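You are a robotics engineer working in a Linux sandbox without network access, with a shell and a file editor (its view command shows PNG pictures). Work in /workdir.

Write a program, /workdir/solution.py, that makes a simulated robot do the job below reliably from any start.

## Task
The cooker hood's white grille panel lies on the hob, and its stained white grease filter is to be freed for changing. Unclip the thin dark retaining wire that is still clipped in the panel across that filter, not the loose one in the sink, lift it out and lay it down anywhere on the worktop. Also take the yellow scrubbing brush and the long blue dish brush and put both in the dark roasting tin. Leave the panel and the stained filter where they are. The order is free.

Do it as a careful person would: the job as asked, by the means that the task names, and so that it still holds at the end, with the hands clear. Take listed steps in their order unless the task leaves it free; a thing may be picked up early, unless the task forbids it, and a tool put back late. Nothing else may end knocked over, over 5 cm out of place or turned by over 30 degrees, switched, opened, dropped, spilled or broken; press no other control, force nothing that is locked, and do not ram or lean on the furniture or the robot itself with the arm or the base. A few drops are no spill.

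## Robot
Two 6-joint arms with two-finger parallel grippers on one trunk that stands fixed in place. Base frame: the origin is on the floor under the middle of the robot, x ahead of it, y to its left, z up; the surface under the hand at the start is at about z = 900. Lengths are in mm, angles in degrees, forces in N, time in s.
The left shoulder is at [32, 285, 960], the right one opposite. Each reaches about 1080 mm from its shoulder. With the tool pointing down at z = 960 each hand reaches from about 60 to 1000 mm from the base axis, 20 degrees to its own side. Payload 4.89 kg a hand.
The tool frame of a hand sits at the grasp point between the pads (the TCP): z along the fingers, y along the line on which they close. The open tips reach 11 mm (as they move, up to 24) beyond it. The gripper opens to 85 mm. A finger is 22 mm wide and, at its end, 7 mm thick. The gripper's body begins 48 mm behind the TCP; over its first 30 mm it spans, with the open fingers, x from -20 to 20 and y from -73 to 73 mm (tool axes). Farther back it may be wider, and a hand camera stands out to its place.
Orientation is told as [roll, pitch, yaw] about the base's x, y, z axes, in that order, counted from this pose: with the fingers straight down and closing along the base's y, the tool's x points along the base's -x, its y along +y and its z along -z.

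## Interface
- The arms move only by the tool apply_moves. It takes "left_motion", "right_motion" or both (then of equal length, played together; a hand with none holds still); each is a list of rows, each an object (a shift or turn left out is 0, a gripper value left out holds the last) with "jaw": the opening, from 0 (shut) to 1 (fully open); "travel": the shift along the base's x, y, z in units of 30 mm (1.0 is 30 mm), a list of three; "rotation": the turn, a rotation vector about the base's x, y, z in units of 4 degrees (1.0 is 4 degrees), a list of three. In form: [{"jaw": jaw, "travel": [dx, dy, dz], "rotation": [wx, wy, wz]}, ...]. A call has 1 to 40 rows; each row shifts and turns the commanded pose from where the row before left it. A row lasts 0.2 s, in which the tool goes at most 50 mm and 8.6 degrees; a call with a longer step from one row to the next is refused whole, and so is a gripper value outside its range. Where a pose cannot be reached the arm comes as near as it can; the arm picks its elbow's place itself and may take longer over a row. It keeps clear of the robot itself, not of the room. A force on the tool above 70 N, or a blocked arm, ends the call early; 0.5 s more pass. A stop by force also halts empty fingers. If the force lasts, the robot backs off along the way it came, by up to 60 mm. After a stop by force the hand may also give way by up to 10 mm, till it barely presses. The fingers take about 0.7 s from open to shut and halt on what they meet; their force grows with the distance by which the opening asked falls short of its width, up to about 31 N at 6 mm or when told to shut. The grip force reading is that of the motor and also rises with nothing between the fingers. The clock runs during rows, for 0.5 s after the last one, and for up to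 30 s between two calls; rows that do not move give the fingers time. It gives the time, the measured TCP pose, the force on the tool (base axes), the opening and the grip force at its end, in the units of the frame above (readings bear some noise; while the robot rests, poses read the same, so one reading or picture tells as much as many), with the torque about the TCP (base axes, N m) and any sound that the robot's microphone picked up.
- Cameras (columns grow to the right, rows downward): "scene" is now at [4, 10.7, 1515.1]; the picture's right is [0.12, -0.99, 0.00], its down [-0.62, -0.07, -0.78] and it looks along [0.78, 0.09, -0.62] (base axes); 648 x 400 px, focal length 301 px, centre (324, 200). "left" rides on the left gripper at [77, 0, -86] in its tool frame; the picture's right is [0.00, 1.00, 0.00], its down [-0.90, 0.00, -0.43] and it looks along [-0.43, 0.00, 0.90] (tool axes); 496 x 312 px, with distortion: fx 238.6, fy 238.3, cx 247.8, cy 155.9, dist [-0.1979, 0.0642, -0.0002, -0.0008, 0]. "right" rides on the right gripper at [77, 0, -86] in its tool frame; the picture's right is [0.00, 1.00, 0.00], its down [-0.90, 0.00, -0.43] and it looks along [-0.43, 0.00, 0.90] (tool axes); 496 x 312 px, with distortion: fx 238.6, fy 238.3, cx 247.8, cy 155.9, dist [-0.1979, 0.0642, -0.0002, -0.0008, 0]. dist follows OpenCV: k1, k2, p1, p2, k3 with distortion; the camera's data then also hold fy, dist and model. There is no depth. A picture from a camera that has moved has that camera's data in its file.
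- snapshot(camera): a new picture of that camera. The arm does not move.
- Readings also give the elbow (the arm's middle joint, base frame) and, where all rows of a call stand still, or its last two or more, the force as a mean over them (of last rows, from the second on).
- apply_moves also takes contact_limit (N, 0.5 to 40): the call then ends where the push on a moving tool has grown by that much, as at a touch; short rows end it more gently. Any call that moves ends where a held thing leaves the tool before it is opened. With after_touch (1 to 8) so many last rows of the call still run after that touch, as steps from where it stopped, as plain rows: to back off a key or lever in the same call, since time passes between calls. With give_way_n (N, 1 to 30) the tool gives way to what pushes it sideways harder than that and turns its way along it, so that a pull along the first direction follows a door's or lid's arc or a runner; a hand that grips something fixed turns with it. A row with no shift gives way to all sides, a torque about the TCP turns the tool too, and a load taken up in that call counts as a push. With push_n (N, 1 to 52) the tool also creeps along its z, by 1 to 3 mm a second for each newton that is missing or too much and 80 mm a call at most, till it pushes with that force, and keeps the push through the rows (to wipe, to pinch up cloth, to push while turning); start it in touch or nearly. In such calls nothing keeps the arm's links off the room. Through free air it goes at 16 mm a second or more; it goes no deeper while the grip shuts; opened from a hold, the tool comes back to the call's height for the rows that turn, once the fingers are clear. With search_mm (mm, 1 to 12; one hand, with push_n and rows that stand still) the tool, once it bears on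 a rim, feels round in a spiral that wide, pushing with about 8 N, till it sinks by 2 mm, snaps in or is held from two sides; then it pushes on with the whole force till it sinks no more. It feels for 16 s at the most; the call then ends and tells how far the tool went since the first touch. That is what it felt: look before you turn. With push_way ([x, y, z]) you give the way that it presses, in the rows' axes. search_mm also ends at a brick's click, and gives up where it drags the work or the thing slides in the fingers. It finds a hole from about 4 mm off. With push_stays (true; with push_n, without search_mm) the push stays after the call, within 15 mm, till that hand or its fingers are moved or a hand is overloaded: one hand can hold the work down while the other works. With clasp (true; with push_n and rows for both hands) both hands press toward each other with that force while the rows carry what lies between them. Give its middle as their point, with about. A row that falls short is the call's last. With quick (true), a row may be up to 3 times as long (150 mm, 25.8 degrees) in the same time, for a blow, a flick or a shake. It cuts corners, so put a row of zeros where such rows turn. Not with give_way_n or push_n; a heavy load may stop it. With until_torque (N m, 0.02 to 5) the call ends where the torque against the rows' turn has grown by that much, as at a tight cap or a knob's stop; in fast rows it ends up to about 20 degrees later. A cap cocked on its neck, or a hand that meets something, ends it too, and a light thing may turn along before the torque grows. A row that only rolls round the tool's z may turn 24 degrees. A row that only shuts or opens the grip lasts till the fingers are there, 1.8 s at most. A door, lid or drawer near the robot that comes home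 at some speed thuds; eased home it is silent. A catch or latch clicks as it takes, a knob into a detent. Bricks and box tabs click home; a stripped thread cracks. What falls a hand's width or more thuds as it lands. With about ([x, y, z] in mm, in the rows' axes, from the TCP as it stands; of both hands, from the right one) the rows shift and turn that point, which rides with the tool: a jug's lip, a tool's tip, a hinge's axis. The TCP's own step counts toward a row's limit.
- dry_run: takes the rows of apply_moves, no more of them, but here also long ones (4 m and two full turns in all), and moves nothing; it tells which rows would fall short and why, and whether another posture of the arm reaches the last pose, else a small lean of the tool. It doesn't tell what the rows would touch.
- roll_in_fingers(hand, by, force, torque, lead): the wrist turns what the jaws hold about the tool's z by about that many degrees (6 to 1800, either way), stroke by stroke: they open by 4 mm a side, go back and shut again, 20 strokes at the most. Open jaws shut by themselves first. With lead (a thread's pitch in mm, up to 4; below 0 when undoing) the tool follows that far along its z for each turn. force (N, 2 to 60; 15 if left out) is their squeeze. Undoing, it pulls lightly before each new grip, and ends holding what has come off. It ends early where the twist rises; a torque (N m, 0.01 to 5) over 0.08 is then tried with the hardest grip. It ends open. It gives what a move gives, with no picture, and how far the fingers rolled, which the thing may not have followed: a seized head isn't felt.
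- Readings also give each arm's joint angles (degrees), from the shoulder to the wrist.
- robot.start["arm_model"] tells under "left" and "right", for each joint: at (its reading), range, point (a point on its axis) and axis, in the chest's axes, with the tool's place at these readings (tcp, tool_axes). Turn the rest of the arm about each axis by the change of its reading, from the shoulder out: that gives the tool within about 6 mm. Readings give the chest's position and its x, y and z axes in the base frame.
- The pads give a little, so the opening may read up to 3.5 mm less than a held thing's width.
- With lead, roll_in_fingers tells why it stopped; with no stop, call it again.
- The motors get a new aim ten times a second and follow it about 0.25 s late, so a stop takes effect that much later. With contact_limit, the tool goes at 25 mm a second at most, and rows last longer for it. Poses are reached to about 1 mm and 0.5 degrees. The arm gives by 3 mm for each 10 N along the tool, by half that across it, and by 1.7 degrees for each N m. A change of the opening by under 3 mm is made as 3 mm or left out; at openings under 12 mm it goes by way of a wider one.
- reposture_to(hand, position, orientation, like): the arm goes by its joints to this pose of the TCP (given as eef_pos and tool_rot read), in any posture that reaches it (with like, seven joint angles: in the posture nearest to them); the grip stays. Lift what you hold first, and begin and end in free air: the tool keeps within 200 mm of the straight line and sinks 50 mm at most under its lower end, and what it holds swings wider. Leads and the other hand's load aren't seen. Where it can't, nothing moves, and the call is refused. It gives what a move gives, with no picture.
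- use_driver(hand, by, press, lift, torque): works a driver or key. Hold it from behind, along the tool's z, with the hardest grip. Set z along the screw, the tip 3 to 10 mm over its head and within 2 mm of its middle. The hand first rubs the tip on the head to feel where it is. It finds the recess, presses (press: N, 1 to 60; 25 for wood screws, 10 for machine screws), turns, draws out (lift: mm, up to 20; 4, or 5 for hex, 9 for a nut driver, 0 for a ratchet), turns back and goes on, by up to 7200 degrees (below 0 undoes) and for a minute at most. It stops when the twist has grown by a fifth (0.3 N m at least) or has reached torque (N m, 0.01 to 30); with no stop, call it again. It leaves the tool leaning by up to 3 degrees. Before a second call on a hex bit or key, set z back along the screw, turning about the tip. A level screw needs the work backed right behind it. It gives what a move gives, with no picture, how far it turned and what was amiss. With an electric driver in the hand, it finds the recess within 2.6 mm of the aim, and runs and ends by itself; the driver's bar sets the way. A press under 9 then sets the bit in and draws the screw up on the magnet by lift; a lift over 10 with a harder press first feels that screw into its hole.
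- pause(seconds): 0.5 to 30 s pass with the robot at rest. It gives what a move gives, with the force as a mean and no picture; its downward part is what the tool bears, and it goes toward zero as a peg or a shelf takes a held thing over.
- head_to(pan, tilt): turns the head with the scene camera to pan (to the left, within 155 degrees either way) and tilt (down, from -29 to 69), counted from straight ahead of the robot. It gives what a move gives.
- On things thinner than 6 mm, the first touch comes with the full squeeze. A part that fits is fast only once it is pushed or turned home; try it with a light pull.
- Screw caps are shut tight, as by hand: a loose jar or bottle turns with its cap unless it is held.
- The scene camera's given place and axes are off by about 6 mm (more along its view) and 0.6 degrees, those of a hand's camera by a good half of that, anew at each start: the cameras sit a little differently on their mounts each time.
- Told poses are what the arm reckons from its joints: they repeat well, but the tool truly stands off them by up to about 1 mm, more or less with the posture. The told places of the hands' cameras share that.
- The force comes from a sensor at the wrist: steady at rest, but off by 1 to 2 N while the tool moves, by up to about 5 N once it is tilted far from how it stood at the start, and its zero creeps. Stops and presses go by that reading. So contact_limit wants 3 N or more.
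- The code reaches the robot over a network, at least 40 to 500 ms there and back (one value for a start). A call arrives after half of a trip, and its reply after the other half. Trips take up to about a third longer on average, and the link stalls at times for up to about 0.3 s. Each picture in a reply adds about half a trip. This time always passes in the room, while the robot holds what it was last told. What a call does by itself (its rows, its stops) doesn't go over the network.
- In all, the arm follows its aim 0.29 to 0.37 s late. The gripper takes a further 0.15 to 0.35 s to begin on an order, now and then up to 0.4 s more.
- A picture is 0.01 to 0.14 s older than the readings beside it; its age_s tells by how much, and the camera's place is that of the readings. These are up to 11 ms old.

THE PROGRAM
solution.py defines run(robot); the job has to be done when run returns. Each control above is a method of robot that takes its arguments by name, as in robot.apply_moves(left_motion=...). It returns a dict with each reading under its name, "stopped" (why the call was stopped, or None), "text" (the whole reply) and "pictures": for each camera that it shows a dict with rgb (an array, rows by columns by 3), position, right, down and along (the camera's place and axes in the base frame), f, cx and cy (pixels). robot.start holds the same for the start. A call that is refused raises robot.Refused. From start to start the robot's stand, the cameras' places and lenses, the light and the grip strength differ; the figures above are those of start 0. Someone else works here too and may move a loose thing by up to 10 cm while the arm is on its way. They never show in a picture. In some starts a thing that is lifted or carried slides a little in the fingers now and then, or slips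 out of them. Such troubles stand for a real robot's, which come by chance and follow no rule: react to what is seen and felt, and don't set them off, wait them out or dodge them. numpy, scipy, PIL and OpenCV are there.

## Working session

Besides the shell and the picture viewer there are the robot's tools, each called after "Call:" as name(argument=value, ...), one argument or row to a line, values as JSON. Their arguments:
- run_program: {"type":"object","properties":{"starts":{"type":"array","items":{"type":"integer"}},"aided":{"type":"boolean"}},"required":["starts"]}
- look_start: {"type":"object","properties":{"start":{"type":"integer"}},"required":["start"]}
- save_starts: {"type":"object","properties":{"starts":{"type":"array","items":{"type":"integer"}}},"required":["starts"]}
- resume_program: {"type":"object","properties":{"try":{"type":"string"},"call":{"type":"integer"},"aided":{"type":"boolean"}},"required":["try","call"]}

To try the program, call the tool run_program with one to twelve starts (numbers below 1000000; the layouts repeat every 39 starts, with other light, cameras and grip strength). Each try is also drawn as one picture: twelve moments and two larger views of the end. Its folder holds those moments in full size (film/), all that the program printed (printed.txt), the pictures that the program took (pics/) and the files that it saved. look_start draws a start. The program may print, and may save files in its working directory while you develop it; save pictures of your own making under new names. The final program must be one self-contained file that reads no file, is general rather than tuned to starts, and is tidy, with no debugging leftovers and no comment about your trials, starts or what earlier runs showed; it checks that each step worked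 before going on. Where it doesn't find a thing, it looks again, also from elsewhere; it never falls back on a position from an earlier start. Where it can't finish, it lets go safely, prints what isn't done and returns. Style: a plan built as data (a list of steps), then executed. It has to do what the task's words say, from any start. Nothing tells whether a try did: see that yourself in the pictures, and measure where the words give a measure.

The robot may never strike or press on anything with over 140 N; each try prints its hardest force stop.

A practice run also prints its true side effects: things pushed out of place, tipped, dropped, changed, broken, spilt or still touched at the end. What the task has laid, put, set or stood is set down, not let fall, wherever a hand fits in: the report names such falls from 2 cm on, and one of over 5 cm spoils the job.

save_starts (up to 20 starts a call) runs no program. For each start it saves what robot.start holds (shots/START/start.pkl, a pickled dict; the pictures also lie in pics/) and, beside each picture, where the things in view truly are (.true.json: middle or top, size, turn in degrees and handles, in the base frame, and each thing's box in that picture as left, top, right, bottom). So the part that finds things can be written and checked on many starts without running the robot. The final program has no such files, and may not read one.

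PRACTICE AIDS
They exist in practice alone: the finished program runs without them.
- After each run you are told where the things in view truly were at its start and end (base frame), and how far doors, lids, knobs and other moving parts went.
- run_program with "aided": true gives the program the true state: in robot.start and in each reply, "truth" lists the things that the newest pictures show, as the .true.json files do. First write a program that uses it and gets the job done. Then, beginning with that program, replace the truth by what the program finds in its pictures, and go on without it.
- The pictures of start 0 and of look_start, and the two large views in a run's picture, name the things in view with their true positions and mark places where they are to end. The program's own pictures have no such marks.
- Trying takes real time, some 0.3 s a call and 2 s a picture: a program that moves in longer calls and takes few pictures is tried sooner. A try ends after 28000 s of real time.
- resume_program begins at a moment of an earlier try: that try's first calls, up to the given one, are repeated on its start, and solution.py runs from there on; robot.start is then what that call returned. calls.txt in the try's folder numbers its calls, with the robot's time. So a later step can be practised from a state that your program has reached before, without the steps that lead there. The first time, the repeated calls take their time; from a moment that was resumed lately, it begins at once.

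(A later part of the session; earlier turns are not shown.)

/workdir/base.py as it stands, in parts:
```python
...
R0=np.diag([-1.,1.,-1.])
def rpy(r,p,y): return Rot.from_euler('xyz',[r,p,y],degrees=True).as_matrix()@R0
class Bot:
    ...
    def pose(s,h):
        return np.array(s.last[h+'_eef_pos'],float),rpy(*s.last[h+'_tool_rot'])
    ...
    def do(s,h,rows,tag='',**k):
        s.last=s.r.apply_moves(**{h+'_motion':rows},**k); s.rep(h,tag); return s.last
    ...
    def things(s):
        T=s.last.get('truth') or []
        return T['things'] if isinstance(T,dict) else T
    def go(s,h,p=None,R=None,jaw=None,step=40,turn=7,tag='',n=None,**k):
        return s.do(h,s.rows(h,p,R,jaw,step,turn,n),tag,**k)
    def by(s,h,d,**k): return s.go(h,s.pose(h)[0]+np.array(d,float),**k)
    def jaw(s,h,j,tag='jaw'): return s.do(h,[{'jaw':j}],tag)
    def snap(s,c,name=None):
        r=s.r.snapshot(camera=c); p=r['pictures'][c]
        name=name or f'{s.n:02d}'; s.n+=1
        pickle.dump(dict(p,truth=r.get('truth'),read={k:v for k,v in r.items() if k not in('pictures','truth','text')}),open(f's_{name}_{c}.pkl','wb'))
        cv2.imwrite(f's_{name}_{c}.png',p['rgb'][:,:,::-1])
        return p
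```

View /workdir/v/c.png

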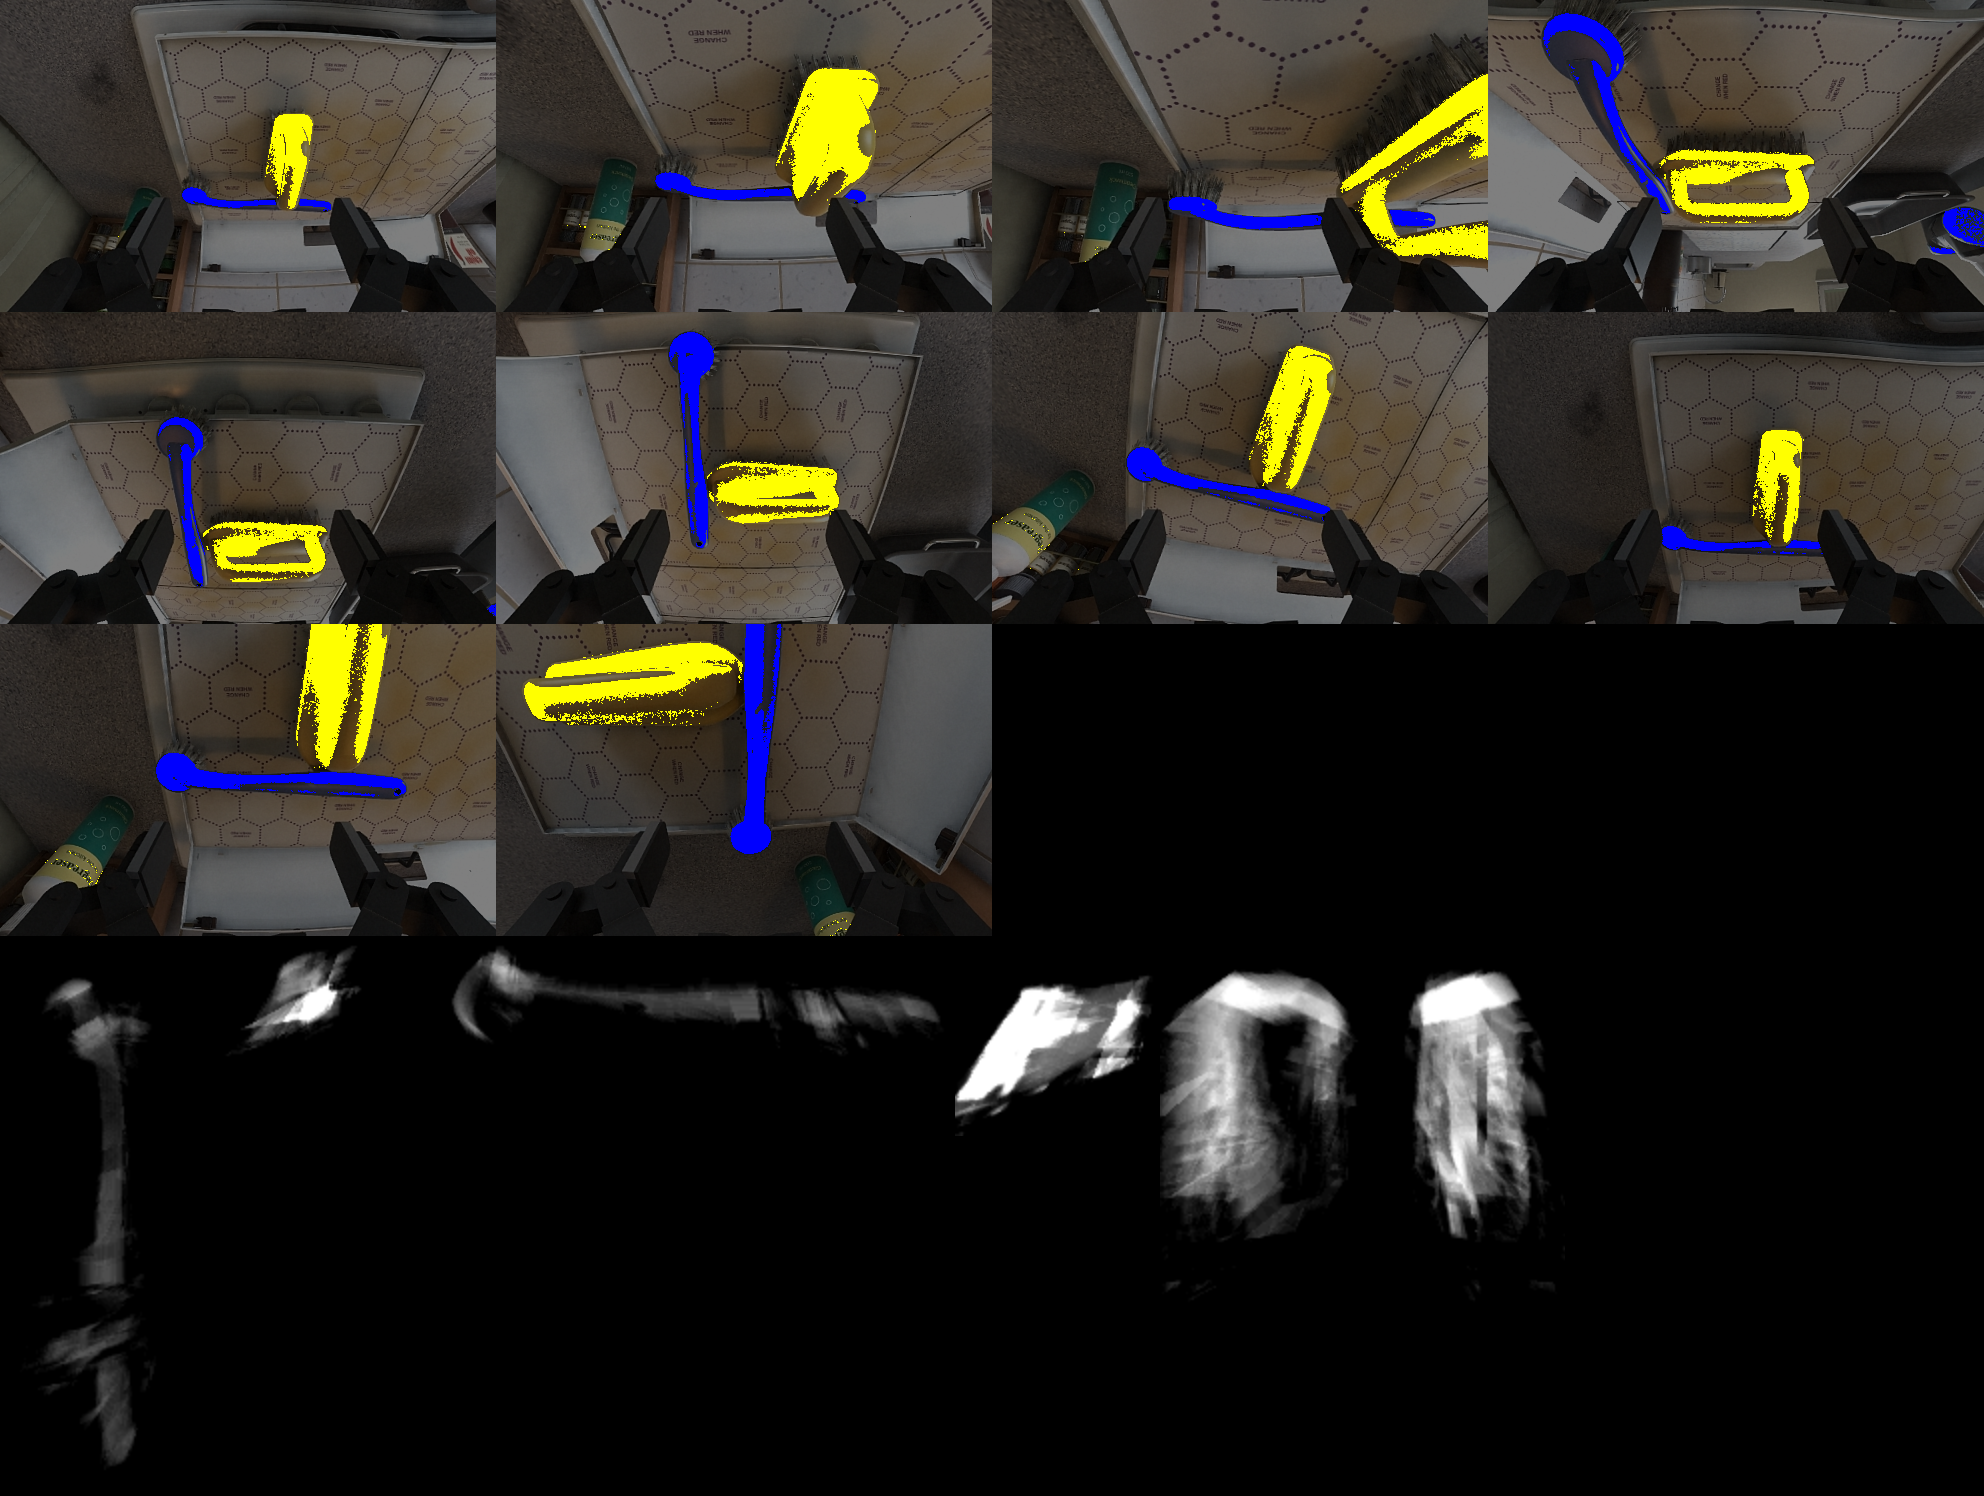

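```bash
cd /workdir; cat > aid1.py <<'E'
def slack(h,p,R):
    sg=1 if h=='left' else -1
    W=np.array(p)-242*R[:,2]; rel=W[:2]-[60,420*sg]; rho=np.hypot(*rel); a=np.sqrt(rho**2-134**2)
    th=np.arctan2(rel[1],rel[0])+sg*np.arctan2(134,a); u=np.array([np.cos(th),np.sin(th),0]); n=np.array([-u[1],u[0],0])
    a5=np.cross(R[:,2],n); a5/=np.linalg.norm(a5)
    return 817-np.hypot(a-100*a5@u,W[2]-100*a5[2]-960)
def Rx(a): return Rot.from_euler('x',a,degrees=True).as_matrix()
def Ry(a): return Rot.from_euler('y',a,degrees=True).as_matrix()
def Rz(a): return Rot.from_euler('z',a,degrees=True).as_matrix()
def T(b,name,cams=()):
    for c in (None,)+tuple(cams):
        if c: b.last=b.r.snapshot(camera=c)
        for t in b.things():
            if t['name']==name: return t
def run(robot):
    b=Bot(robot); b.watch=('retaining wire','dish brush','scrubbing brush','roasting tin','hood grille panel')
    seen={}
    rep=b.rep
    def rep2(h,tag=''):
        w=b.watch; b.watch=(); rep(h,tag); b.watch=w
        for t in b.things():
            k=(t['centre'],t.get('yaw'),t.get('tilt'),t.get('foot_top_z'))
            if t['name'] in w and seen.get(t['name'])!=k: seen[t['name']]=k; print('        ',t['name'],*k)
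    b.rep=rep2
    P=np.array(T(b,'hood grille panel')['centre']); o=P-[882,-50,998]
    h='left'
    b.go('right',[450,-400,1200]); robot.head_to(pan=0,tilt=38)
    yl=187+o[1]; xg=60+np.sqrt(785**2-(420-yl)**2)
    b.go(h,[xg-60,yl-60,1130],rpy(0,0,0),jaw=.18); b.last=robot.snapshot(camera='scene'); b.snap(h)
    b.go(h,[xg,yl,990]); b.snap(h)
    b.by(h,[0,0,-25],step=2,contact_limit=3.5,tag='touch')
    b.by(h,[0,0,.4]); b.jaw(h,0)
    for i in range(5):
        b.by(h,[0,0,3],step=1,tag='pop')
    b.go(h,[xg,yl,1080],step=12); b.go(h,[xg,yl,1165],step=12)
    b.go(h,[xg-70,yl+30,1195],step=15); b.snap('scene')
    b.go(h,[600+o[0],560+o[1],1190],rpy(0,0,90),step=20,turn=5); b.snap(h)
    xf=420+o[0]; y=600+o[1]
    b.go(h,[xf+135,y,1110],step=15); b.snap(h)
    for a in (60,45,30,15,4):
        b.go(h,[xf+180-180*np.cos(np.radians(a)),y,924+180*np.sin(np.radians(a))],step=12)
    b.by(h,[0,0,-25],step=2,contact_limit=3.5,tag='touch'); b.snap(h)
    b.jaw(h,.2); b.by(h,[0,0,60],step=15); b.by(h,[0,0,120]); b.snap(h)
    b.go(h,[450,650,1200],rpy(0,0,0))
    h='right'
    b.go(h,[700+o[0],-220+o[1],1150],rpy(0,-20,0),jaw=.5); b.snap(h); b.last=robot.snapshot(camera='scene')
    for attempt in range(2):
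        t=T(b,'dish brush',('scene','right')); c=np.array(t['centre']); yaw=t['yaw']+90
        g=c+Rz(yaw)@[-4,-18,6]
        for lean in range(0,45,5):
            R=Rz(yaw)@Ry(-lean)@rpy(0,0,-90)
            if slack(h,g+[0,0,30],R)>15 and slack(h,g-90*R[:,2],R)>10: break
        print('lean',lean)
        b.go(h,g-90*R[:,2],R); b.snap(h)
        if np.linalg.norm(np.array(T(b,'dish brush',('scene',))['centre'])-c)<4: break
    b.go(h,g-6*R[:,2],step=15); b.snap(h); b.jaw(h,0)
    b.go(h,g-6*R[:,2]+[0,0,20],step=8); b.go(h,g+[-50,0,80],step=15); b.snap(h)
    tin=np.array(T(b,'roasting tin',('scene',))['centre'])
    R2=Rx(-8)@Rz(-yaw)@R
    b.go(h,[650+o[0],-50+o[1],1080],step=25); b.last=robot.snapshot(camera='scene')
    b.go(h,[tin[0]+55,tin[1]-18,1060],R2,step=25); b.snap(h)
    tin=np.array(T(b,'roasting tin',('scene',))['centre'])
    b.go(h,[tin[0]+55,tin[1]-18,1060]); b.go(h,[tin[0]+55,tin[1]-18,955],step=15)
    b.by(h,[0,0,-35],step=3,contact_limit=3.5,tag='touch'); b.snap(h)
    b.jaw(h,.45); b.go(h,b.pose(h)[0]-120*R2[:,2],step=20); b.snap(h)
    b.go(h,[650,-100,1130],rpy(0,0,0),jaw=.7)
    for attempt in range(2):
        t=T(b,'scrubbing brush',('scene','right')); c=np.array(t['centre']); yaw=t['yaw']
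        g=c+Rz(yaw)@[-10,0,33]
        for lean in range(0,45,5):
            R=Rz(yaw)@Ry(-lean)@R0
            if slack(h,g+[0,0,20],R)>15 and slack(h,g-90*R[:,2],R)>10: break
        print('lean',lean)
        b.go(h,g-90*R[:,2],R); b.snap(h)
        if np.linalg.norm(np.array(T(b,'scrubbing brush',('scene',))['centre'])-c)<4: break
    b.go(h,g-4*R[:,2],step=15); b.snap(h); b.jaw(h,0)
    b.go(h,g+[0,0,20],step=8); b.go(h,g+[-50,0,60],step=15); b.snap(h)
    b.go(h,[650+o[0],-50+o[1],1090],step=25); b.last=robot.snapshot(camera='scene')
    tin=np.array(T(b,'roasting tin',('scene',))['centre'])
    R2=Rz(90-yaw)@R
    b.go(h,[tin[0]-40,tin[1],1090],R2,step=25); b.snap(h)
    tin=np.array(T(b,'roasting tin',('scene',))['centre'])
    b.go(h,[tin[0]-40,tin[1],1090]); b.go(h,[tin[0]-40,tin[1],1000],step=15)
    b.by(h,[0,0,-35],step=3,contact_limit=3.5,tag='touch'); b.snap(h)
    b.jaw(h,.6); b.go(h,b.pose(h)[0]-120*R2[:,2],step=20); b.snap(h)
    b.go(h,[500,-250,1200],rpy(0,0,0)); b.last=robot.snapshot(camera='scene'); b.rep(h)
E
cat base.py aid1.py > solution.py
```

```text
(no output)
```

Call:
run_program(
  starts=[0,1],
  aided=true,
)

```text
start 0: the program crashed; ended at 6 s after 5 calls; force stops 0; side effects: none; picture: runs/009_start0/film.png
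truly, at the start (base frame, mm): hood grille panel middle [882.0, -50.0, 998.0], turned -90.0 degrees; scrubbing brush middle [837.0, -170.0, 991.0], turned 0.0 degrees; roasting tin middle [505.0, 150.0, 932.0], turned -90.0 degrees; dish brush middle [917.0, -217.0, 990.0], turned -92.0 degrees; oven mode dial middle [347.0, 92.0, 806.0], turned to 0.0 degrees (shut 0.0, open 270.0); retaining wire middle [861.0, 97.0, 954.0], turned -90.0 degrees
truly, at the end (base frame, mm): hood grille panel middle [882.0, -50.0, 998.0], turned -90.0 degrees; scrubbing brush middle [837.0, -170.0, 991.0], turned 0.0 degrees; roasting tin middle [505.0, 150.0, 932.0], turned -90.0 degrees; dish brush middle [917.0, -217.0, 990.0], turned -92.0 degrees; retaining wire middle [861.0, 97.0, 954.0], turned -90.0 degrees; left pan support middle [900.0, 84.0, 925.0], turned -90.0 degrees; used grease filter middle [860.0, -50.0, 948.0], its own corners [[675.0, 216.0, 948.0], [675.0, -317.0, 948.0], [1045.0, -317.0, 948.0], [1045.0, 216.0, 948.0]], 100% lying open; right pan support middle [898.0, -133.0, 925.0], turned -90.0 degrees; oil bottle cap middle [1113.0, 268.0, 1180.0], turned -86.0 degrees; front left knob middle [715.0, -312.0, 920.0], turned to 0.0 degrees (shut 0.0, open 170.0); chilli oil bottle middle [1113.0, 268.0, 1044.0], turned -86.0 degrees; oven temperature dial middle [347.0, -248.0, 806.0], turned to 0.0 degrees (shut 0.0, open 260.0)
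truly, parts that move: oven mode dial turns from 0 (shut) to 270 (open) degrees: 0 at the start, 0 to 0 on the way, 0 at the end; front left knob turns from 0 (shut) to 170 (open) degrees: 0 at the start, 0 to 0 on the way, 0 at the end; oven temperature dial turns from 0 (shut) to 260 (open) degrees: 0 at the start, 0 to 0 on the way, 0 at the end
 right t 1.8 [450.1, -399.5, 1199.8] [0.2, 0.0, 0.0] F [-0.1, -0.2, 0.3] M [0.02, 0.0, 0.01] open 85.2 0.0 stop None []
         hood grille panel [882.0, -50.0, 998.0] -90.0 0 [945.0, 1051.0]
         scrubbing brush [837.0, -170.0, 991.0] 0.0 0 [949.0, 1033.0]
         roasting tin [505.0, 150.0, 932.0] -90.0 0 [900.0, 965.0]
         dish brush [917.0, -217.0, 990.0] -92.0 10 [948.0, 1032.0]
         retaining wire [861.0, 97.0, 954.0] -90.0 0 [950.0, 958.0]
 left t 5.3 [749.5, 126.7, 1129.7] [0.0, 0.1, 0.3] F [-0.4, -0.1, 0.3] M [0.02, -0.06, 0.01] open 15.6 0.0 stop None []
Traceback (most recent call last):
  File "solution.py", line 73, in run
    b.go(h,[xg,yl,990]); b.snap(h)
    ~~~~^^^^^^^^^^^^^^^
  File "solution.py", line 35, in go
    return s.do(h,s.rows(h,p,R,jaw,step,turn,n),tag,**k)
                  ~~~~~~^^^^^^^^^^^^^^^^^^^^^^^
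  File "solution.py", line 14, in rows
    p0,Ra=s.pose(h)
          ~~~~~~^^^
  File "solution.py", line 11, in pose
    return np.array(s.last[h+'_eef_pos'],float),rpy(*s.last[h+'_tool_rot'])
                    ~~~~~~^^^^^^^^^^^^^^
KeyError: 'left_eef_pos'

start 1: the program crashed; ended at 7 s after 5 calls; force stops 0; side effects: none; picture: runs/009_start1/film.png
truly, at the start (base frame, mm): hood grille panel middle [932.0, 0.0, 998.0], turned -90.0 degrees; scrubbing brush middle [887.0, -120.0, 991.0], turned 0.0 degrees; roasting tin middle [555.0, 200.0, 932.0], turned -90.0 degrees; dish brush middle [967.0, -167.0, 990.0], turned -92.0 degrees; front left knob middle [765.0, -262.0, 920.0], turned to 0.0 degrees (shut 0.0, open 170.0); oven temperature dial middle [397.0, -198.0, 806.0], turned to 0.0 degrees (shut 0.0, open 260.0)
truly, at the end (base frame, mm): hood grille panel middle [932.0, 0.0, 998.0], turned -90.0 degrees; scrubbing brush middle [887.0, -120.0, 991.0], turned 0.0 degrees; roasting tin middle [555.0, 200.0, 932.0], turned -90.0 degrees; dish brush middle [967.0, -167.0, 990.0], turned -92.0 degrees; retaining wire middle [911.0, 147.0, 954.0], turned -90.0 degrees; left pan support middle [950.0, 134.0, 925.0], turned -90.0 degrees; used grease filter middle [910.0, 0.0, 948.0], its own corners [[725.0, 266.0, 948.0], [725.0, -267.0, 948.0], [1095.0, -267.0, 948.0], [1095.0, 266.0, 948.0]], 100% lying open; right pan support middle [948.0, -83.0, 925.0], turned -90.0 degrees; chilli oil bottle middle [1163.0, 318.0, 1044.0], turned -86.0 degrees; front left knob middle [765.0, -262.0, 920.0], turned to 0.0 degrees (shut 0.0, open 170.0); oven temperature dial middle [397.0, -198.0, 806.0], turned to 0.0 degrees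 (shut 0.0, open 260.0)
truly, parts that move: front left knob turns from 0 (shut) to 170 (open) degrees: 0 at the start, 0 to 0 on the way, 0 at the end; oven temperature dial turns from 0 (shut) to 260 (open) degrees: 0 at the start, 0 to 0 on the way, 0 at the end
 right t 1.8 [449.4, -399.1, 1200.0] [0.2, 0.0, 0.0] F [-0.2, 0.4, 0.2] M [-0.05, -0.03, 0.02] open 85.0 0.1 stop None []
         hood grille panel [932.0, 0.0, 998.0] -90.0 0 [945.0, 1051.0]
         scrubbing brush [887.0, -120.0, 991.0] 0.0 0 [949.0, 1033.0]
         roasting tin [555.0, 200.0, 932.0] -90.0 0 [900.0, 965.0]
         dish brush [967.0, -167.0, 990.0] -92.0 10 [948.0, 1032.0]
 left t 6.2 [762.8, 176.8, 1130.1] [-0.2, 0.0, -0.1] F [-0.3, -0.2, -0.3] M [0.01, -0.05, -0.01] open 15.7 0.1 stop None []
         retaining wire [911.0, 147.0, 954.0] -90.0 0 [950.0, 958.0]
Traceback (most recent call last):
  File "solution.py", line 73, in run
    b.go(h,[xg,yl,990]); b.snap(h)
    ~~~~^^^^^^^^^^^^^^^
  File "solution.py", line 35, in go
    return s.do(h,s.rows(h,p,R,jaw,step,turn,n),tag,**k)
                  ~~~~~~^^^^^^^^^^^^^^^^^^^^^^^
  File "solution.py", line 14, in rows
    p0,Ra=s.pose(h)
          ~~~~~~^^^
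  File "solution.py", line 11, in pose
    return np.array(s.last[h+'_eef_pos'],float),rpy(*s.last[h+'_tool_rot'])
                    ~~~~~~^^^^^^^^^^^^^^
KeyError: 'left_eef_pos'
```

```bash
cd /workdir; sed -i 's/b\.last=robot\.snapshot(camera=\(.scene.\))/b.last={**b.last,**robot.snapshot(camera=\1)}/g; s/b\.last=b\.r\.snapshot(camera=c)/b.last={**b.last,**b.r.snapshot(camera=c)}/' aid1.py; cat base.py aid1.py > solution.py
```

```text
(no output)
```

Call:
run_program(
  starts=[0,1],
  aided=true,
)

```text
start 0: the program ran to its end; ended at 124 s after 79 calls; force stops 0; side effects: none; picture: runs/010_start0/film.png
truly, at the start (base frame, mm): hood grille panel middle [882.0, -50.0, 998.0], turned -90.0 degrees; scrubbing brush middle [837.0, -170.0, 991.0], turned 0.0 degrees; roasting tin middle [505.0, 150.0, 932.0], turned -90.0 degrees; dish brush middle [917.0, -217.0, 990.0], turned -92.0 degrees; oven mode dial middle [347.0, 92.0, 806.0], turned to 0.0 degrees (shut 0.0, open 270.0); retaining wire middle [861.0, 97.0, 954.0], turned -90.0 degrees
truly, at the end (base frame, mm): hood grille panel middle [882.0, -50.0, 998.0], turned -90.0 degrees; scrubbing brush middle [465.0, 159.0, 946.0], turned 90.0 degrees; roasting tin middle [505.0, 150.0, 932.0], turned -90.0 degrees; dish brush middle [564.0, 150.0, 924.0], turned -89.0 degrees; retaining wire middle [510.0, 651.0, 902.0], turned 0.0 degrees; oven temperature dial middle [347.0, -248.0, 806.0], turned to 0.0 degrees (shut 0.0, open 260.0)
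truly, parts that move: oven mode dial turns from 0 (shut) to 270 (open) degrees: 0 at the start, 0 to 0 on the way, 0 at the end; front left knob turns from 0 (shut) to 170 (open) degrees: 0 at the start, 0 to 0 on the way, 0 at the end; oven temperature dial turns from 0 (shut) to 260 (open) degrees: 0 at the start, 0 to 0 on the way, 0 at the end; top drawer unit drawer slides from 0 (shut) to 475 (open) mm: 0 at the start, 0 to 0 on the way, 0 at the end; second drawer unit drawer slides from 0 (shut) to 475 (open) mm: 0 at the start, 0 to 0 on the way, 0 at the end; left slide bolt slides from 0 (shut) to 12 (open) mm: 0 at the start, 0 to 0 on the way, 0 at the end
.5, 0.2] M [0.21, 0.16, -0.02] open 59.2 0.0 stop None []
 right t 99.3 [826.9, -170.2, 1028.3] [-0.2, 0.1, 0.0] F [0.6, -1.4, 1.1] M [0.19, 0.1, 0.0] open 59.2 0.0 stop None []
jaw right t 101.7 [827.0, -170.2, 1028.5] [-0.2, 0.1, 0.1] F [0.6, -1.4, 1.2] M [0.23, 0.09, 0.01] open 25.7 30.7 stop None []
 right t 103.0 [827.2, -170.2, 1043.8] [-0.2, 0.1, 0.0] F [0.6, -1.4, -1.5] M [0.2, 0.12, 0.0] open 25.7 31.2 stop None []
         scrubbing brush [837.0, -170.0, 1006.0] 0.0 0 [964.0, 1048.0]
 right t 104.9 [777.1, -170.1, 1083.2] [-0.2, 0.1, 0.0] F [0.9, -0.1, -2.4] M [0.04, 0.15, -0.01] open 25.7 30.8 stop None []
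         scrubbing brush [786.0, -170.0, 1046.0] 0.0 0 [1004.0, 1088.0]
 right t 107.5 [649.7, -50.2, 1090.2] [-0.2, 0.1, 0.0] F [0.9, -1.2, -1.2] M [0.2, 0.16, 0.0] open 25.7 30.8 stop None []
         scrubbing brush [659.0, -50.0, 1053.0] 0.0 0 [1011.0, 1095.0]
 right t 111.3 [464.6, 150.3, 1090.8] [-0.1, 0.0, 89.9] F [1.1, -0.7, -2.4] M [0.15, 0.15, -0.01] open 26.0 30.7 stop None []
         scrubbing brush [465.0, 159.0, 1038.0] 90.0 1 [994.0, 1082.0]
 right t 112.6 [465.5, 150.0, 1089.8] [-0.1, 0.0, 89.8] F [1.0, -1.4, -0.6] M [0.21, 0.15, -0.01] open 26.0 30.3 stop None []
         scrubbing brush [466.0, 159.0, 1036.0] 90.0 2 [992.0, 1080.0]
 right t 114.7 [465.1, 150.4, 1000.7] [-0.2, -0.5, 89.8] F [1.4, -0.9, 2.7] M [0.34, 0.11, -0.02] open 26.0 30.9 stop None []
         scrubbing brush [465.0, 160.0, 947.0] 90.0 1 [904.0, 991.0]
touch right t 116.0 [464.8, 149.4, 999.6] [-0.2, -0.5, 89.8] F [0.2, -0.8, -0.6] M [0.12, 0.05, 0.01] open 26.0 31.6 stop stopped in row 3 (right hand): the force on the tool changed by as much as was asked; the commanded pose now lies on the row's line, as far along as the tool got ["stopped in row 3 (right hand): the force on the tool changed by as much as was asked; the commanded pose now lies on the row's line, as far along as the tool got"]
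         scrubbing brush [465.0, 159.0, 946.0] 90.0 0 [904.0, 988.0]
jaw right t 117.9 [465.0, 149.6, 999.9] [-0.2, 0.0, 89.8] F [0.3, -0.5, 0.7] M [0.08, 0.05, 0.01] open 51.2 0.0 stop None []
 right t 120.1 [465.0, 149.9, 1119.0] [-0.3, -0.1, 89.8] F [0.8, -0.4, -0.3] M [0.07, 0.13, -0.01] open 51.2 0.1 stop None []
 right t 123.9 [499.5, -250.8, 1199.9] [0.6, 0.2, 0.0] F [0.1, -0.4, 0.0] M [0.07, 0.04, 0.02] open 51.2 0.0 stop None []
 right t 123.9 [499.5, -250.8, 1199.9] [0.6, 0.2, 0.0] F [0.1, -0.4, 0.0] M [0.07, 0.04, 0.02] open 51.2 0.0 stop None ['taken']

start 1: the program ran to its end; ended at 124 s after 79 calls; force stops 0; side effects: none; picture: runs/010_start1/film.png
truly, at the start (base frame, mm): hood grille panel middle [932.0, 0.0, 998.0], turned -90.0 degrees; scrubbing brush middle [887.0, -120.0, 991.0], turned 0.0 degrees; roasting tin middle [555.0, 200.0, 932.0], turned -90.0 degrees; dish brush middle [967.0, -167.0, 990.0], turned -92.0 degrees; front left knob middle [765.0, -262.0, 920.0], turned to 0.0 degrees (shut 0.0, open 170.0); oven temperature dial middle [397.0, -198.0, 806.0], turned to 0.0 degrees (shut 0.0, open 260.0)
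truly, at the end (base frame, mm): hood grille panel middle [932.0, 0.0, 998.0], turned -90.0 degrees; scrubbing brush middle [515.0, 210.0, 946.0], turned 90.0 degrees; roasting tin middle [555.0, 200.0, 932.0], turned -90.0 degrees; dish brush middle [613.0, 199.0, 924.0], turned -91.0 degrees; retaining wire middle [560.0, 737.0, 902.0], turned 0.0 degrees; front left knob middle [765.0, -262.0, 920.0], turned to 0.0 degrees (shut 0.0, open 170.0); oven temperature dial middle [397.0, -198.0, 806.0], turned to 0.0 degrees (shut 0.0, open 260.0)
truly, parts that move: front left knob turns from 0 (shut) to 170 (open) degrees: 0 at the start, 0 to 0 on the way, 0 at the end; oven temperature dial turns from 0 (shut) to 260 (open) degrees: 0 at the start, 0 to 0 on the way, 0 at the end; top drawer unit drawer slides from 0 (shut) to 475 (open) mm: 0 at the start, 0 to 0 on the way, 0 at the end; second drawer unit drawer slides from 0 (shut) to 475 (open) mm: 0 at the start, 0 to 0 on the way, 0 at the end; left slide bolt slides from 0 (shut) to 12 (open) mm: 0 at the start, 0 to 0 on the way, 0 at the end; oven mode dial turns from 0 (shut) to 270 (open) degrees: 0 at the start, 0 to 0 on the way, 0 at the end; right slide bolt slides from 0 (shut) to 12 (open) mm: 0 at the start, 0 to 0 on the way, 0 at the end
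9.5 0.0 stop None []
 right t 97.6 [877.0, -119.9, 1027.7] [-0.1, -10.0, 0.1] F [-0.9, -0.2, 0.3] M [0.03, -0.12, 0.02] open 59.5 0.1 stop None []
jaw right t 99.6 [877.2, -120.0, 1027.5] [-0.1, -10.0, 0.1] F [-0.8, -0.8, 0.9] M [0.06, -0.1, 0.04] open 25.5 38.0 stop None []
 right t 101.0 [876.2, -119.8, 1043.9] [-0.1, -10.0, 0.1] F [-0.7, 0.1, -1.8] M [0.0, -0.11, 0.0] open 25.5 37.4 stop None []
         scrubbing brush [886.0, -120.0, 1007.0] 0.0 0 [965.0, 1049.0]
 right t 102.9 [827.8, -119.1, 1083.4] [-0.1, -10.0, 0.1] F [-0.5, -0.3, -1.4] M [0.05, -0.09, 0.01] open 25.5 38.0 stop None []
         scrubbing brush [837.0, -119.0, 1047.0] 0.0 0 [1005.0, 1089.0]
 right t 105.5 [699.2, -1.2, 1090.0] [-0.1, -10.0, 0.1] F [-0.5, -0.2, -1.0] M [0.04, -0.06, 0.01] open 25.5 38.5 stop None []
         scrubbing brush [709.0, -1.0, 1053.0] 0.0 0 [1011.0, 1095.0]
 right t 109.3 [514.8, 201.2, 1089.9] [0.3, -10.4, 90.0] F [-1.1, -0.8, -1.5] M [0.12, -0.16, -0.04] open 25.5 38.0 stop None []
         scrubbing brush [515.0, 211.0, 1053.0] 90.0 0 [1011.0, 1096.0]
 right t 110.7 [515.0, 200.3, 1090.8] [0.3, -9.9, 90.0] F [-1.1, -0.8, -1.8] M [0.12, -0.16, -0.04] open 25.5 37.8 stop None []
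         scrubbing brush [515.0, 210.0, 1054.0] 90.0 0 [1012.0, 1096.0]
 right t 113.0 [514.9, 199.8, 999.1] [0.3, -9.9, 90.0] F [-0.6, -0.8, -1.1] M [0.12, -0.08, -0.02] open 25.5 37.5 stop None []
         scrubbing brush [515.0, 209.0, 962.0] 90.0 0 [920.0, 1005.0]
touch right t 115.4 [515.1, 200.2, 982.8] [0.2, -10.0, 90.0] F [-1.2, -0.3, -0.4] M [0.08, -0.2, -0.04] open 25.5 37.6 stop stopped in row 8 (right hand): the force on the tool changed by as much as was asked; the commanded pose now lies on the row's line, as far along as the tool got ["stopped in row 8 (right hand): the force on the tool changed by as much as was asked; the commanded pose now lies on the row's line, as far along as the tool got"]
         scrubbing brush [515.0, 210.0, 946.0] 90.0 0 [904.0, 988.0]
jaw right t 117.4 [515.1, 200.2, 982.8] [0.2, -10.0, 90.0] F [-1.4, -0.6, -0.1] M [0.09, -0.18, -0.05] open 50.8 0.0 stop None []
 right t 119.5 [514.5, 178.9, 1100.3] [0.2, -10.0, 90.0] F [-0.9, -0.6, -0.6] M [0.1, -0.13, -0.04] open 50.8 0.1 stop None []
 right t 123.2 [499.9, -250.5, 1201.1] [0.3, -0.3, 0.1] F [0.1, -0.3, -0.1] M [0.04, 0.02, 0.0] open 50.8 0.0 stop None []
 right t 123.2 [499.9, -250.5, 1201.1] [0.3, -0.3, 0.1] F [0.1, -0.3, -0.1] M [0.04, 0.02, 0.0] open 50.8 0.0 stop None ['taken']
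```

View /workdir/runs/010_start0/film.png

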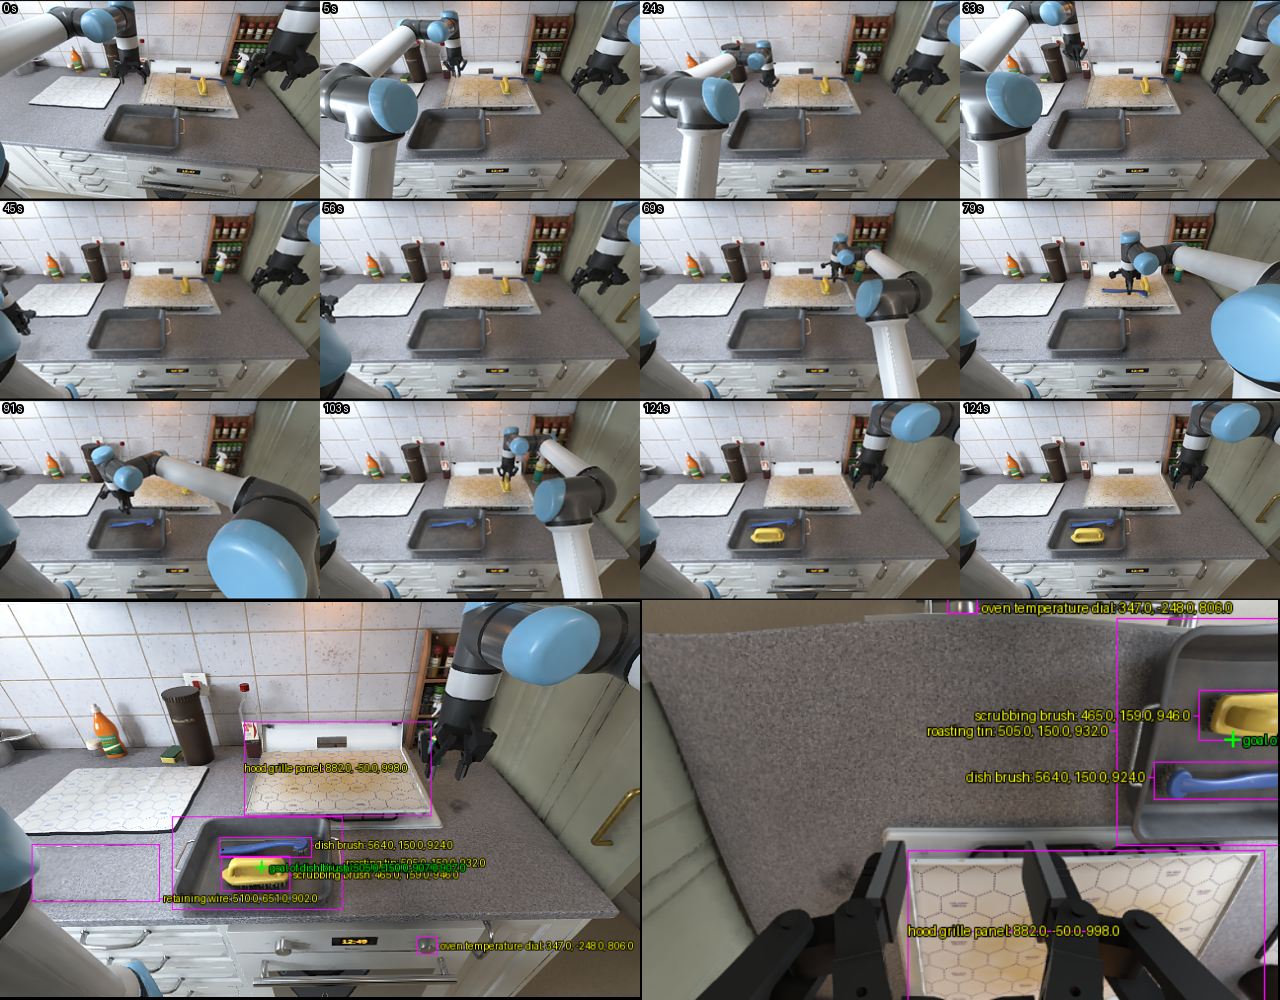

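```bash
cd /workdir; cat > lg.sh <<'E'
#!/bin/bash
# compact log view
sed -E "s/ M \[[^]]*\]//; s/ stop None \[\]//; s/stopped in row ([0-9]+) \((left|right) hand\): the force on the tool changed[^[]*\[.*got\"/TOUCH\1/; s/\.0([],])/\1/g" "$1"
E
chmod +x lg.sh; ./lg.sh runs/010_start0/printed.txt | sed -n 7,82p
```

```text
 left t 5.2 [749.4, 126.4, 1129.7] [0, 0.2, 0.3] F [-0.5, -0.1, 0] open 15.6 0.0
 left t 7.6 [810.1, 186.9, 990.5] [0, 0.1, 0.3] F [0, -0.6, 0.3] open 15.6 0.0
touch left t 11.0 [809.9, 187, 973.9] [0, 0, 0.3] F [0, 0.6, 2] open 15.6 0.1 stop TOUCH12]
 left t 12.1 [809.9, 187, 974] [0, 0, 0.3] F [0.4, 0.5, 0.8] open 15.6 0.0
jaw left t 17.9 [809.8, 186.9, 974] [-0.1, 0, -0.1] F [0.8, -2.5, 0.2] open 2.4 10.4
pop left t 19.4 [809.9, 187.1, 977] [0, 0, 0] F [0.6, 0.5, 0.3] open 2.0 11.1 stop None ['heard: pop']
         retaining wire [861, 97, 954] -90.0 2 [945, 962]
pop left t 20.9 [809.7, 187, 979.3] [0, 0.1, 0] F [-0.5, 0.1, -0.7] open 2.4 11.0
         retaining wire [861, 97, 957] -90.0 1 [949, 965]
pop left t 22.4 [809.8, 187.8, 983] [0, 0, 0] F [0.4, -0.1, -0.4] open 2.4 10.7
         retaining wire [861, 98, 958] -90.0 3 [948, 969]
pop left t 23.9 [809.9, 187.6, 985.9] [0, 0, 0] F [0.6, -0.3, -0.6] open 2.4 10.7
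         retaining wire [861, 98, 959] -90.0 4 [947, 972]
pop left t 25.4 [809.9, 187.5, 988.7] [0, 0, 0] F [0.7, 0.1, -0.8] open 2.4 10.9
         retaining wire [861, 98, 960] -90.0 5 [945, 976]
 left t 27.8 [809.7, 186.7, 1079.9] [0, 0, -0.1] F [0.3, 0.2, -0.4] open 2.0 10.7
         retaining wire [858, 113, 1006] -92.0 36 [944, 1068]
 left t 30.3 [809.8, 186.1, 1164.3] [0, 0, -0.1] F [0.2, 0.1, -0.8] open 2.0 10.8
         retaining wire [854, 167, 1053] -109.0 78 [950, 1157]
 left t 32.4 [739.7, 218, 1195.7] [0, 0, -0.1] F [0, -0.1, -0.1] open 2.0 11.1
         retaining wire [784, 199, 1085] -109.0 78 [982, 1188]
 left t 37.4 [598.9, 560, 1189.7] [-0.2, -0.1, 90] F [0.5, -0.4, 0.5] open 2.0 10.8
         retaining wire [617, 605, 1079] -19.0 79 [977, 1182]
 left t 39.9 [554.8, 600, 1110.5] [-0.2, -0.2, 90] F [0.4, -0.5, 0.1] open 2.0 11.0
         retaining wire [572, 645, 1000] -20.0 79 [897, 1103]
 left t 42.0 [509.9, 599.6, 1079.4] [-0.2, -0.2, 90] F [0.3, 0.2, 0.1] open 2.0 10.9
         retaining wire [552, 650, 980] -1.0 62 [896, 1064]
 left t 43.8 [472.5, 600.4, 1051.5] [0.2, -0.2, 90] F [0.1, -0.2, 0.3] open 2.0 11.0
         retaining wire [534, 650, 966] -1.0 47 [896, 1037]
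 left t 45.4 [444.5, 599.4, 1014.2] [0.2, -0.2, 90] F [0.6, 0, 0.3] open 2.0 10.5
         retaining wire [521, 650, 948] -1.0 31 [896, 1000]
 left t 47.1 [426.1, 600.4, 970.2] [0.2, -0.1, 90] F [0.2, 0, 0] open 2.0 11.2
         retaining wire [512, 651, 926] 0.0 16 [896, 956]
 left t 48.6 [420.3, 600.3, 937.1] [0.2, -0.1, 90] F [-0.1, 0.2, 0.1] open 2.0 10.9
         retaining wire [510, 651, 910] 0.0 5 [897, 923]
touch left t 51.1 [420.4, 600.6, 924] [0.2, -0.2, 90] F [0.3, 0.3, 0.4] open 2.0 10.4 stop TOUCH9]
         retaining wire [510, 651, 904] 0.0 1 [897, 910]
jaw left t 52.8 [420.4, 600.6, 924.2] [0.2, -0.2, 90] F [0.1, 0.2, 1] open 16.8 0.1
         retaining wire [510, 651, 902] 0.0 0 [897, 908]
 left t 54.5 [420.2, 600.2, 984.2] [0, 0.1, 90] F [-0.2, 0.2, -1] open 16.8 0.0
 left t 56.0 [420.4, 600.4, 1104] [0, 0, 90] F [0.2, -0.3, -0.1] open 16.8 0.0
 left t 59.8 [449.9, 649.9, 1200.1] [0.2, 0.2, 0] F [0.6, 0, -0.9] open 16.8 0.1
 right t 62.3 [700.3, -219.5, 1150.1] [-0.2, -19.7, -0.1] F [-0.2, -1.7, 1.6] open 42.8 0.0
lean 10
 right t 66.5 [895.8, -235.1, 1084.1] [10.4, -0.5, -91.9] F [0.3, -0.6, 0.3] open 42.8 0.1
 right t 69.1 [912.1, -235.2, 1001.8] [10.4, -0.5, -91.8] F [-0.4, -1.8, 0.8] open 42.8 0.1
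jaw right t 71.6 [912.1, -235.1, 1002] [10.4, -0.5, -91.8] F [-0.6, -1.7, 1.2] open 18.0 31.2
         scrubbing brush [836, -170, 991] 0.0 0 [949, 1033]
         dish brush [914, -217, 990] -91.0 10 [948, 1032]
 right t 73.0 [911.4, -235.2, 1021.4] [10.4, -0.5, -91.8] F [0.2, -1.8, -0.6] open 18.0 30.8
         scrubbing brush [837, -170, 991] 0.0 0 [949, 1033]
         dish brush [914, -217, 1009] -91.0 10 [967, 1051]
 right t 74.9 [861.9, -234.3, 1075.7] [10.4, -0.5, -91.8] F [1.4, -1.6, -0.5] open 18.0 30.8
         dish brush [864, -216, 1064] -91.0 10 [1021, 1106]
 right t 78.5 [649.5, -49.3, 1081.2] [10.4, -0.5, -91.8] F [1.5, -1, 0.1] open 17.7 30.4
         dish brush [653, -31, 1068] -91.0 10 [1026, 1111]
 right t 81.4 [560, 131.2, 1059.1] [9.9, -7.4, -89.9] F [0.8, -1.9, -1] open 17.7 30.7
         dish brush [563, 148, 1045] -90.0 3 [1017, 1072]
 right t 82.8 [559.8, 132, 1059.8] [9.9, -7.9, -89.9] F [1.3, -1.5, -1.3] open 17.7 30.8
         dish brush [563, 149, 1045] -90.0 3 [1019, 1071]
 right t 85.1 [560.8, 132.4, 955.7] [9.9, -7.9, -89.9] F [0.9, -1.1, -0.4] open 17.7 30.7
         dish brush [563, 149, 941] -90.0 3 [914, 967]
touch right t 87.3 [560.8, 132.8, 941.3] [9.9, -7.9, -89.9] F [0.7, -1.4, -0.3] open 17.7 30.4 stop TOUCH7]
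         dish brush [564, 149, 926] -90.0 2 [905, 946]
jaw right t 89.3 [560.8, 132.8, 941.6] [9.9, -7.9, -89.9] F [1.2, -1.2, 0.1] open 38.4 0.0
         dish brush [564, 150, 924] -89.0 1 [904, 944]
 right t 91.4 [539.5, 148.6, 1058.9] [9.9, -7.9, -89.9] F [1.4, -1.2, -0.2] open 38.4 0.1
         dish brush [564, 150, 924] -89.0 0 [904, 943]
 right t 95.1 [649.9, -99.5, 1130.2] [0.2, -0.1, -0.3] F [1.2, -1.1, 1.2] open 59.2 0.0
lean 0
 right t 97.0 [827, -170.2, 1114.3] [-0.2, 0.2, 0.1] F [1, -1.5, 0.2] open 59.2 0.0
 right t 99.3 [826.9, -170.2, 1028.3] [-0.2, 0.1, 0] F [0.6, -1.4, 1.1] open 59.2 0.0
jaw right t 101.7 [827, -170.2, 1028.5] [-0.2, 0.1, 0.1] F [0.6, -1.4, 1.2] open 25.7 30.7
 right t 103.0 [827.2, -170.2, 1043.8] [-0.2, 0.1, 0] F [0.6, -1.4, -1.5] open 25.7 31.2
         scrubbing brush [837, -170, 1006] 0.0 0 [964, 1048]
 right t 104.9 [777.1, -170.1, 1083.2] [-0.2, 0.1, 0] F [0.9, -0.1, -2.4] open 25.7 30.8
```

```bash
cd /workdir; ./lg.sh runs/010_start1/printed.txt | sed -n 7,40p; sed -n 1,16p runs/010_start0/calls.txt;  sed -n 1,16p runs/010_start1/calls.txt
```

```text
         retaining wire [911, 147, 954] -90.0 0 [950, 958]
 left t 8.7 [823.7, 236.8, 990.1] [-0.2, 0, 0] F [-0.1, -0.3, -0.3] open 15.7 0.1
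touch left t 12.1 [823.5, 236.5, 973.2] [-0.1, -0.1, 0] F [-0.2, -0.2, 0.8] open 15.7 0.0 stop TOUCH12]
 left t 13.2 [823.5, 236.6, 973.3] [-0.1, -0.1, 0] F [-0.2, -0.1, 0.3] open 15.7 0.1
jaw left t 15.1 [823.5, 236.5, 973.3] [-0.1, -0.1, 0] F [-0.6, -0.2, -0.3] open 2.1 31.5
pop left t 16.5 [823.6, 236.4, 976.9] [-0.1, 0, 0] F [-0.3, 0.4, -1.5] open 2.1 31.0 stop None ['heard: pop']
         retaining wire [911, 147, 956] -90.0 1 [950, 962]
pop left t 18.0 [823.4, 236.4, 979.5] [-0.1, 0, 0] F [-1, 0.6, -0.5] open 2.1 30.7
         retaining wire [911, 147, 957] -90.0 2 [950, 965]
pop left t 19.5 [823.4, 236.5, 982.1] [-0.1, 0, 0] F [0.2, 0.1, -0.3] open 2.1 30.9
         retaining wire [911, 147, 958] -90.0 3 [949, 967]
pop left t 20.9 [823.3, 236.3, 985.5] [-0.1, 0, 0] F [-0.4, 0, -0.8] open 2.1 31.1
         retaining wire [911, 147, 960] -90.0 4 [949, 971]
pop left t 22.4 [823.6, 236.7, 988.7] [-0.1, 0, 0] F [-0.1, 0.3, -0.5] open 2.1 30.8
         retaining wire [911, 148, 960] -90.0 6 [945, 974]
 left t 24.9 [823.3, 236.3, 1079.5] [-0.1, 0, 0] F [0, -0.2, -1.1] open 2.1 30.9
         retaining wire [909, 163, 1007] -91.0 35 [947, 1067]
 left t 27.3 [823.5, 237.6, 1164.8] [-0.1, 0, 0] F [-0.3, -0.4, -1.4] open 2.1 31.0
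         retaining wire [909, 178, 1076] -92.0 49 [1000, 1152]
 left t 29.4 [753.4, 266.8, 1195] [-0.1, 0, 0] F [0.3, -0.4, -0.8] open 2.1 30.9
         retaining wire [838, 208, 1106] -92.0 49 [1029, 1182]
 left t 34.6 [650.6, 611, 1189.8] [0.1, 0, 90] F [-0.1, -0.4, -0.6] open 2.1 31.1
         retaining wire [706, 696, 1098] -2.0 52 [1019, 1177]
 left t 37.1 [605.3, 650.4, 1109.6] [0.1, 0.1, 90.2] F [-0.1, 0.1, -0.1] open 2.1 31.2
         retaining wire [658, 736, 1016] -2.0 53 [934, 1097]
 left t 39.3 [560.2, 649.7, 1079.6] [0.1, 0.1, 90.2] F [0.2, 0.4, -0.5] open 2.1 30.9
         retaining wire [612, 735, 985] -2.0 54 [903, 1067]
 left t 41.0 [522.2, 649.7, 1051.8] [0.1, 0, 90.2] F [-0.1, -0.3, -0.6] open 2.1 30.8
         retaining wire [586, 735, 968] -1.0 44 [896, 1040]
 left t 42.7 [493.9, 650.5, 1013.9] [0.1, 0, 90.1] F [-0.2, 0.3, -0.5] open 2.1 30.8
         retaining wire [571, 737, 948] -1.0 30 [896, 1001]
 left t 44.3 [476.1, 650.1, 970.7] [0.1, 0, 90.2] F [-0.3, -0.2, -0.8] open 2.1 31.1
         retaining wire [562, 737, 927] 0.0 16 [896, 957]
 left t 45.8 [470.9, 649.7, 936.5] [0.1, 0.1, 90.2] F [0.1, 0.1, 0.1] open 2.1 31.0
1 1.8 s apply_moves
2 3.1 s head_to
3 5.2 s apply_moves
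4 5.3 s snapshot
5 5.6 s snapshot
6 7.6 s apply_moves
7 7.8 s snapshot
8 11.0 s apply_moves
9 12.1 s apply_moves
10 17.9 s apply_moves
11 19.4 s apply_moves
12 20.9 s apply_moves
13 22.4 s apply_moves
14 23.9 s apply_moves
15 25.4 s apply_moves
16 27.8 s apply_moves
1 1.8 s apply_moves
2 3.1 s head_to
3 6.2 s apply_moves
4 6.4 s snapshot
5 6.8 s snapshot
6 8.7 s apply_moves
7 9.0 s snapshot
8 12.1 s apply_moves
9 13.2 s apply_moves
10 15.1 s apply_moves
11 16.5 s apply_moves
12 18.0 s apply_moves
13 19.5 s apply_moves
14 20.9 s apply_moves
15 22.4 s apply_moves
16 24.9 s apply_moves
```

```bash
cd /workdir; cat base.py > solution.py; cat >> solution.py <<'E'
def run(robot):
    b=Bot(robot); h='left'; b.watch=('retaining wire',)
    b.jaw(h,0,'first'); print(b.last['text'])
    b.snap(h)
    b.jaw(h,0,'again')
    b.do(h,[{'jaw':0}]*5,'again rows')
    b.jaw(h,.18); b.jaw(h,0,'reopened')
    b.jaw(h,.18); b.do(h,[{'jaw':0}]*6,'rows')
    b.jaw(h,.18); b.by(h,[0,0,-.8]); b.jaw(h,0,'lower')
    b.jaw(h,.18); b.by(h,[0,1.5,0]); b.jaw(h,0,'side')
    b.jaw(h,.18); b.by(h,[0,0,1.5]); b.jaw(h,0,'side high')
E
```

```text
(no output)
```

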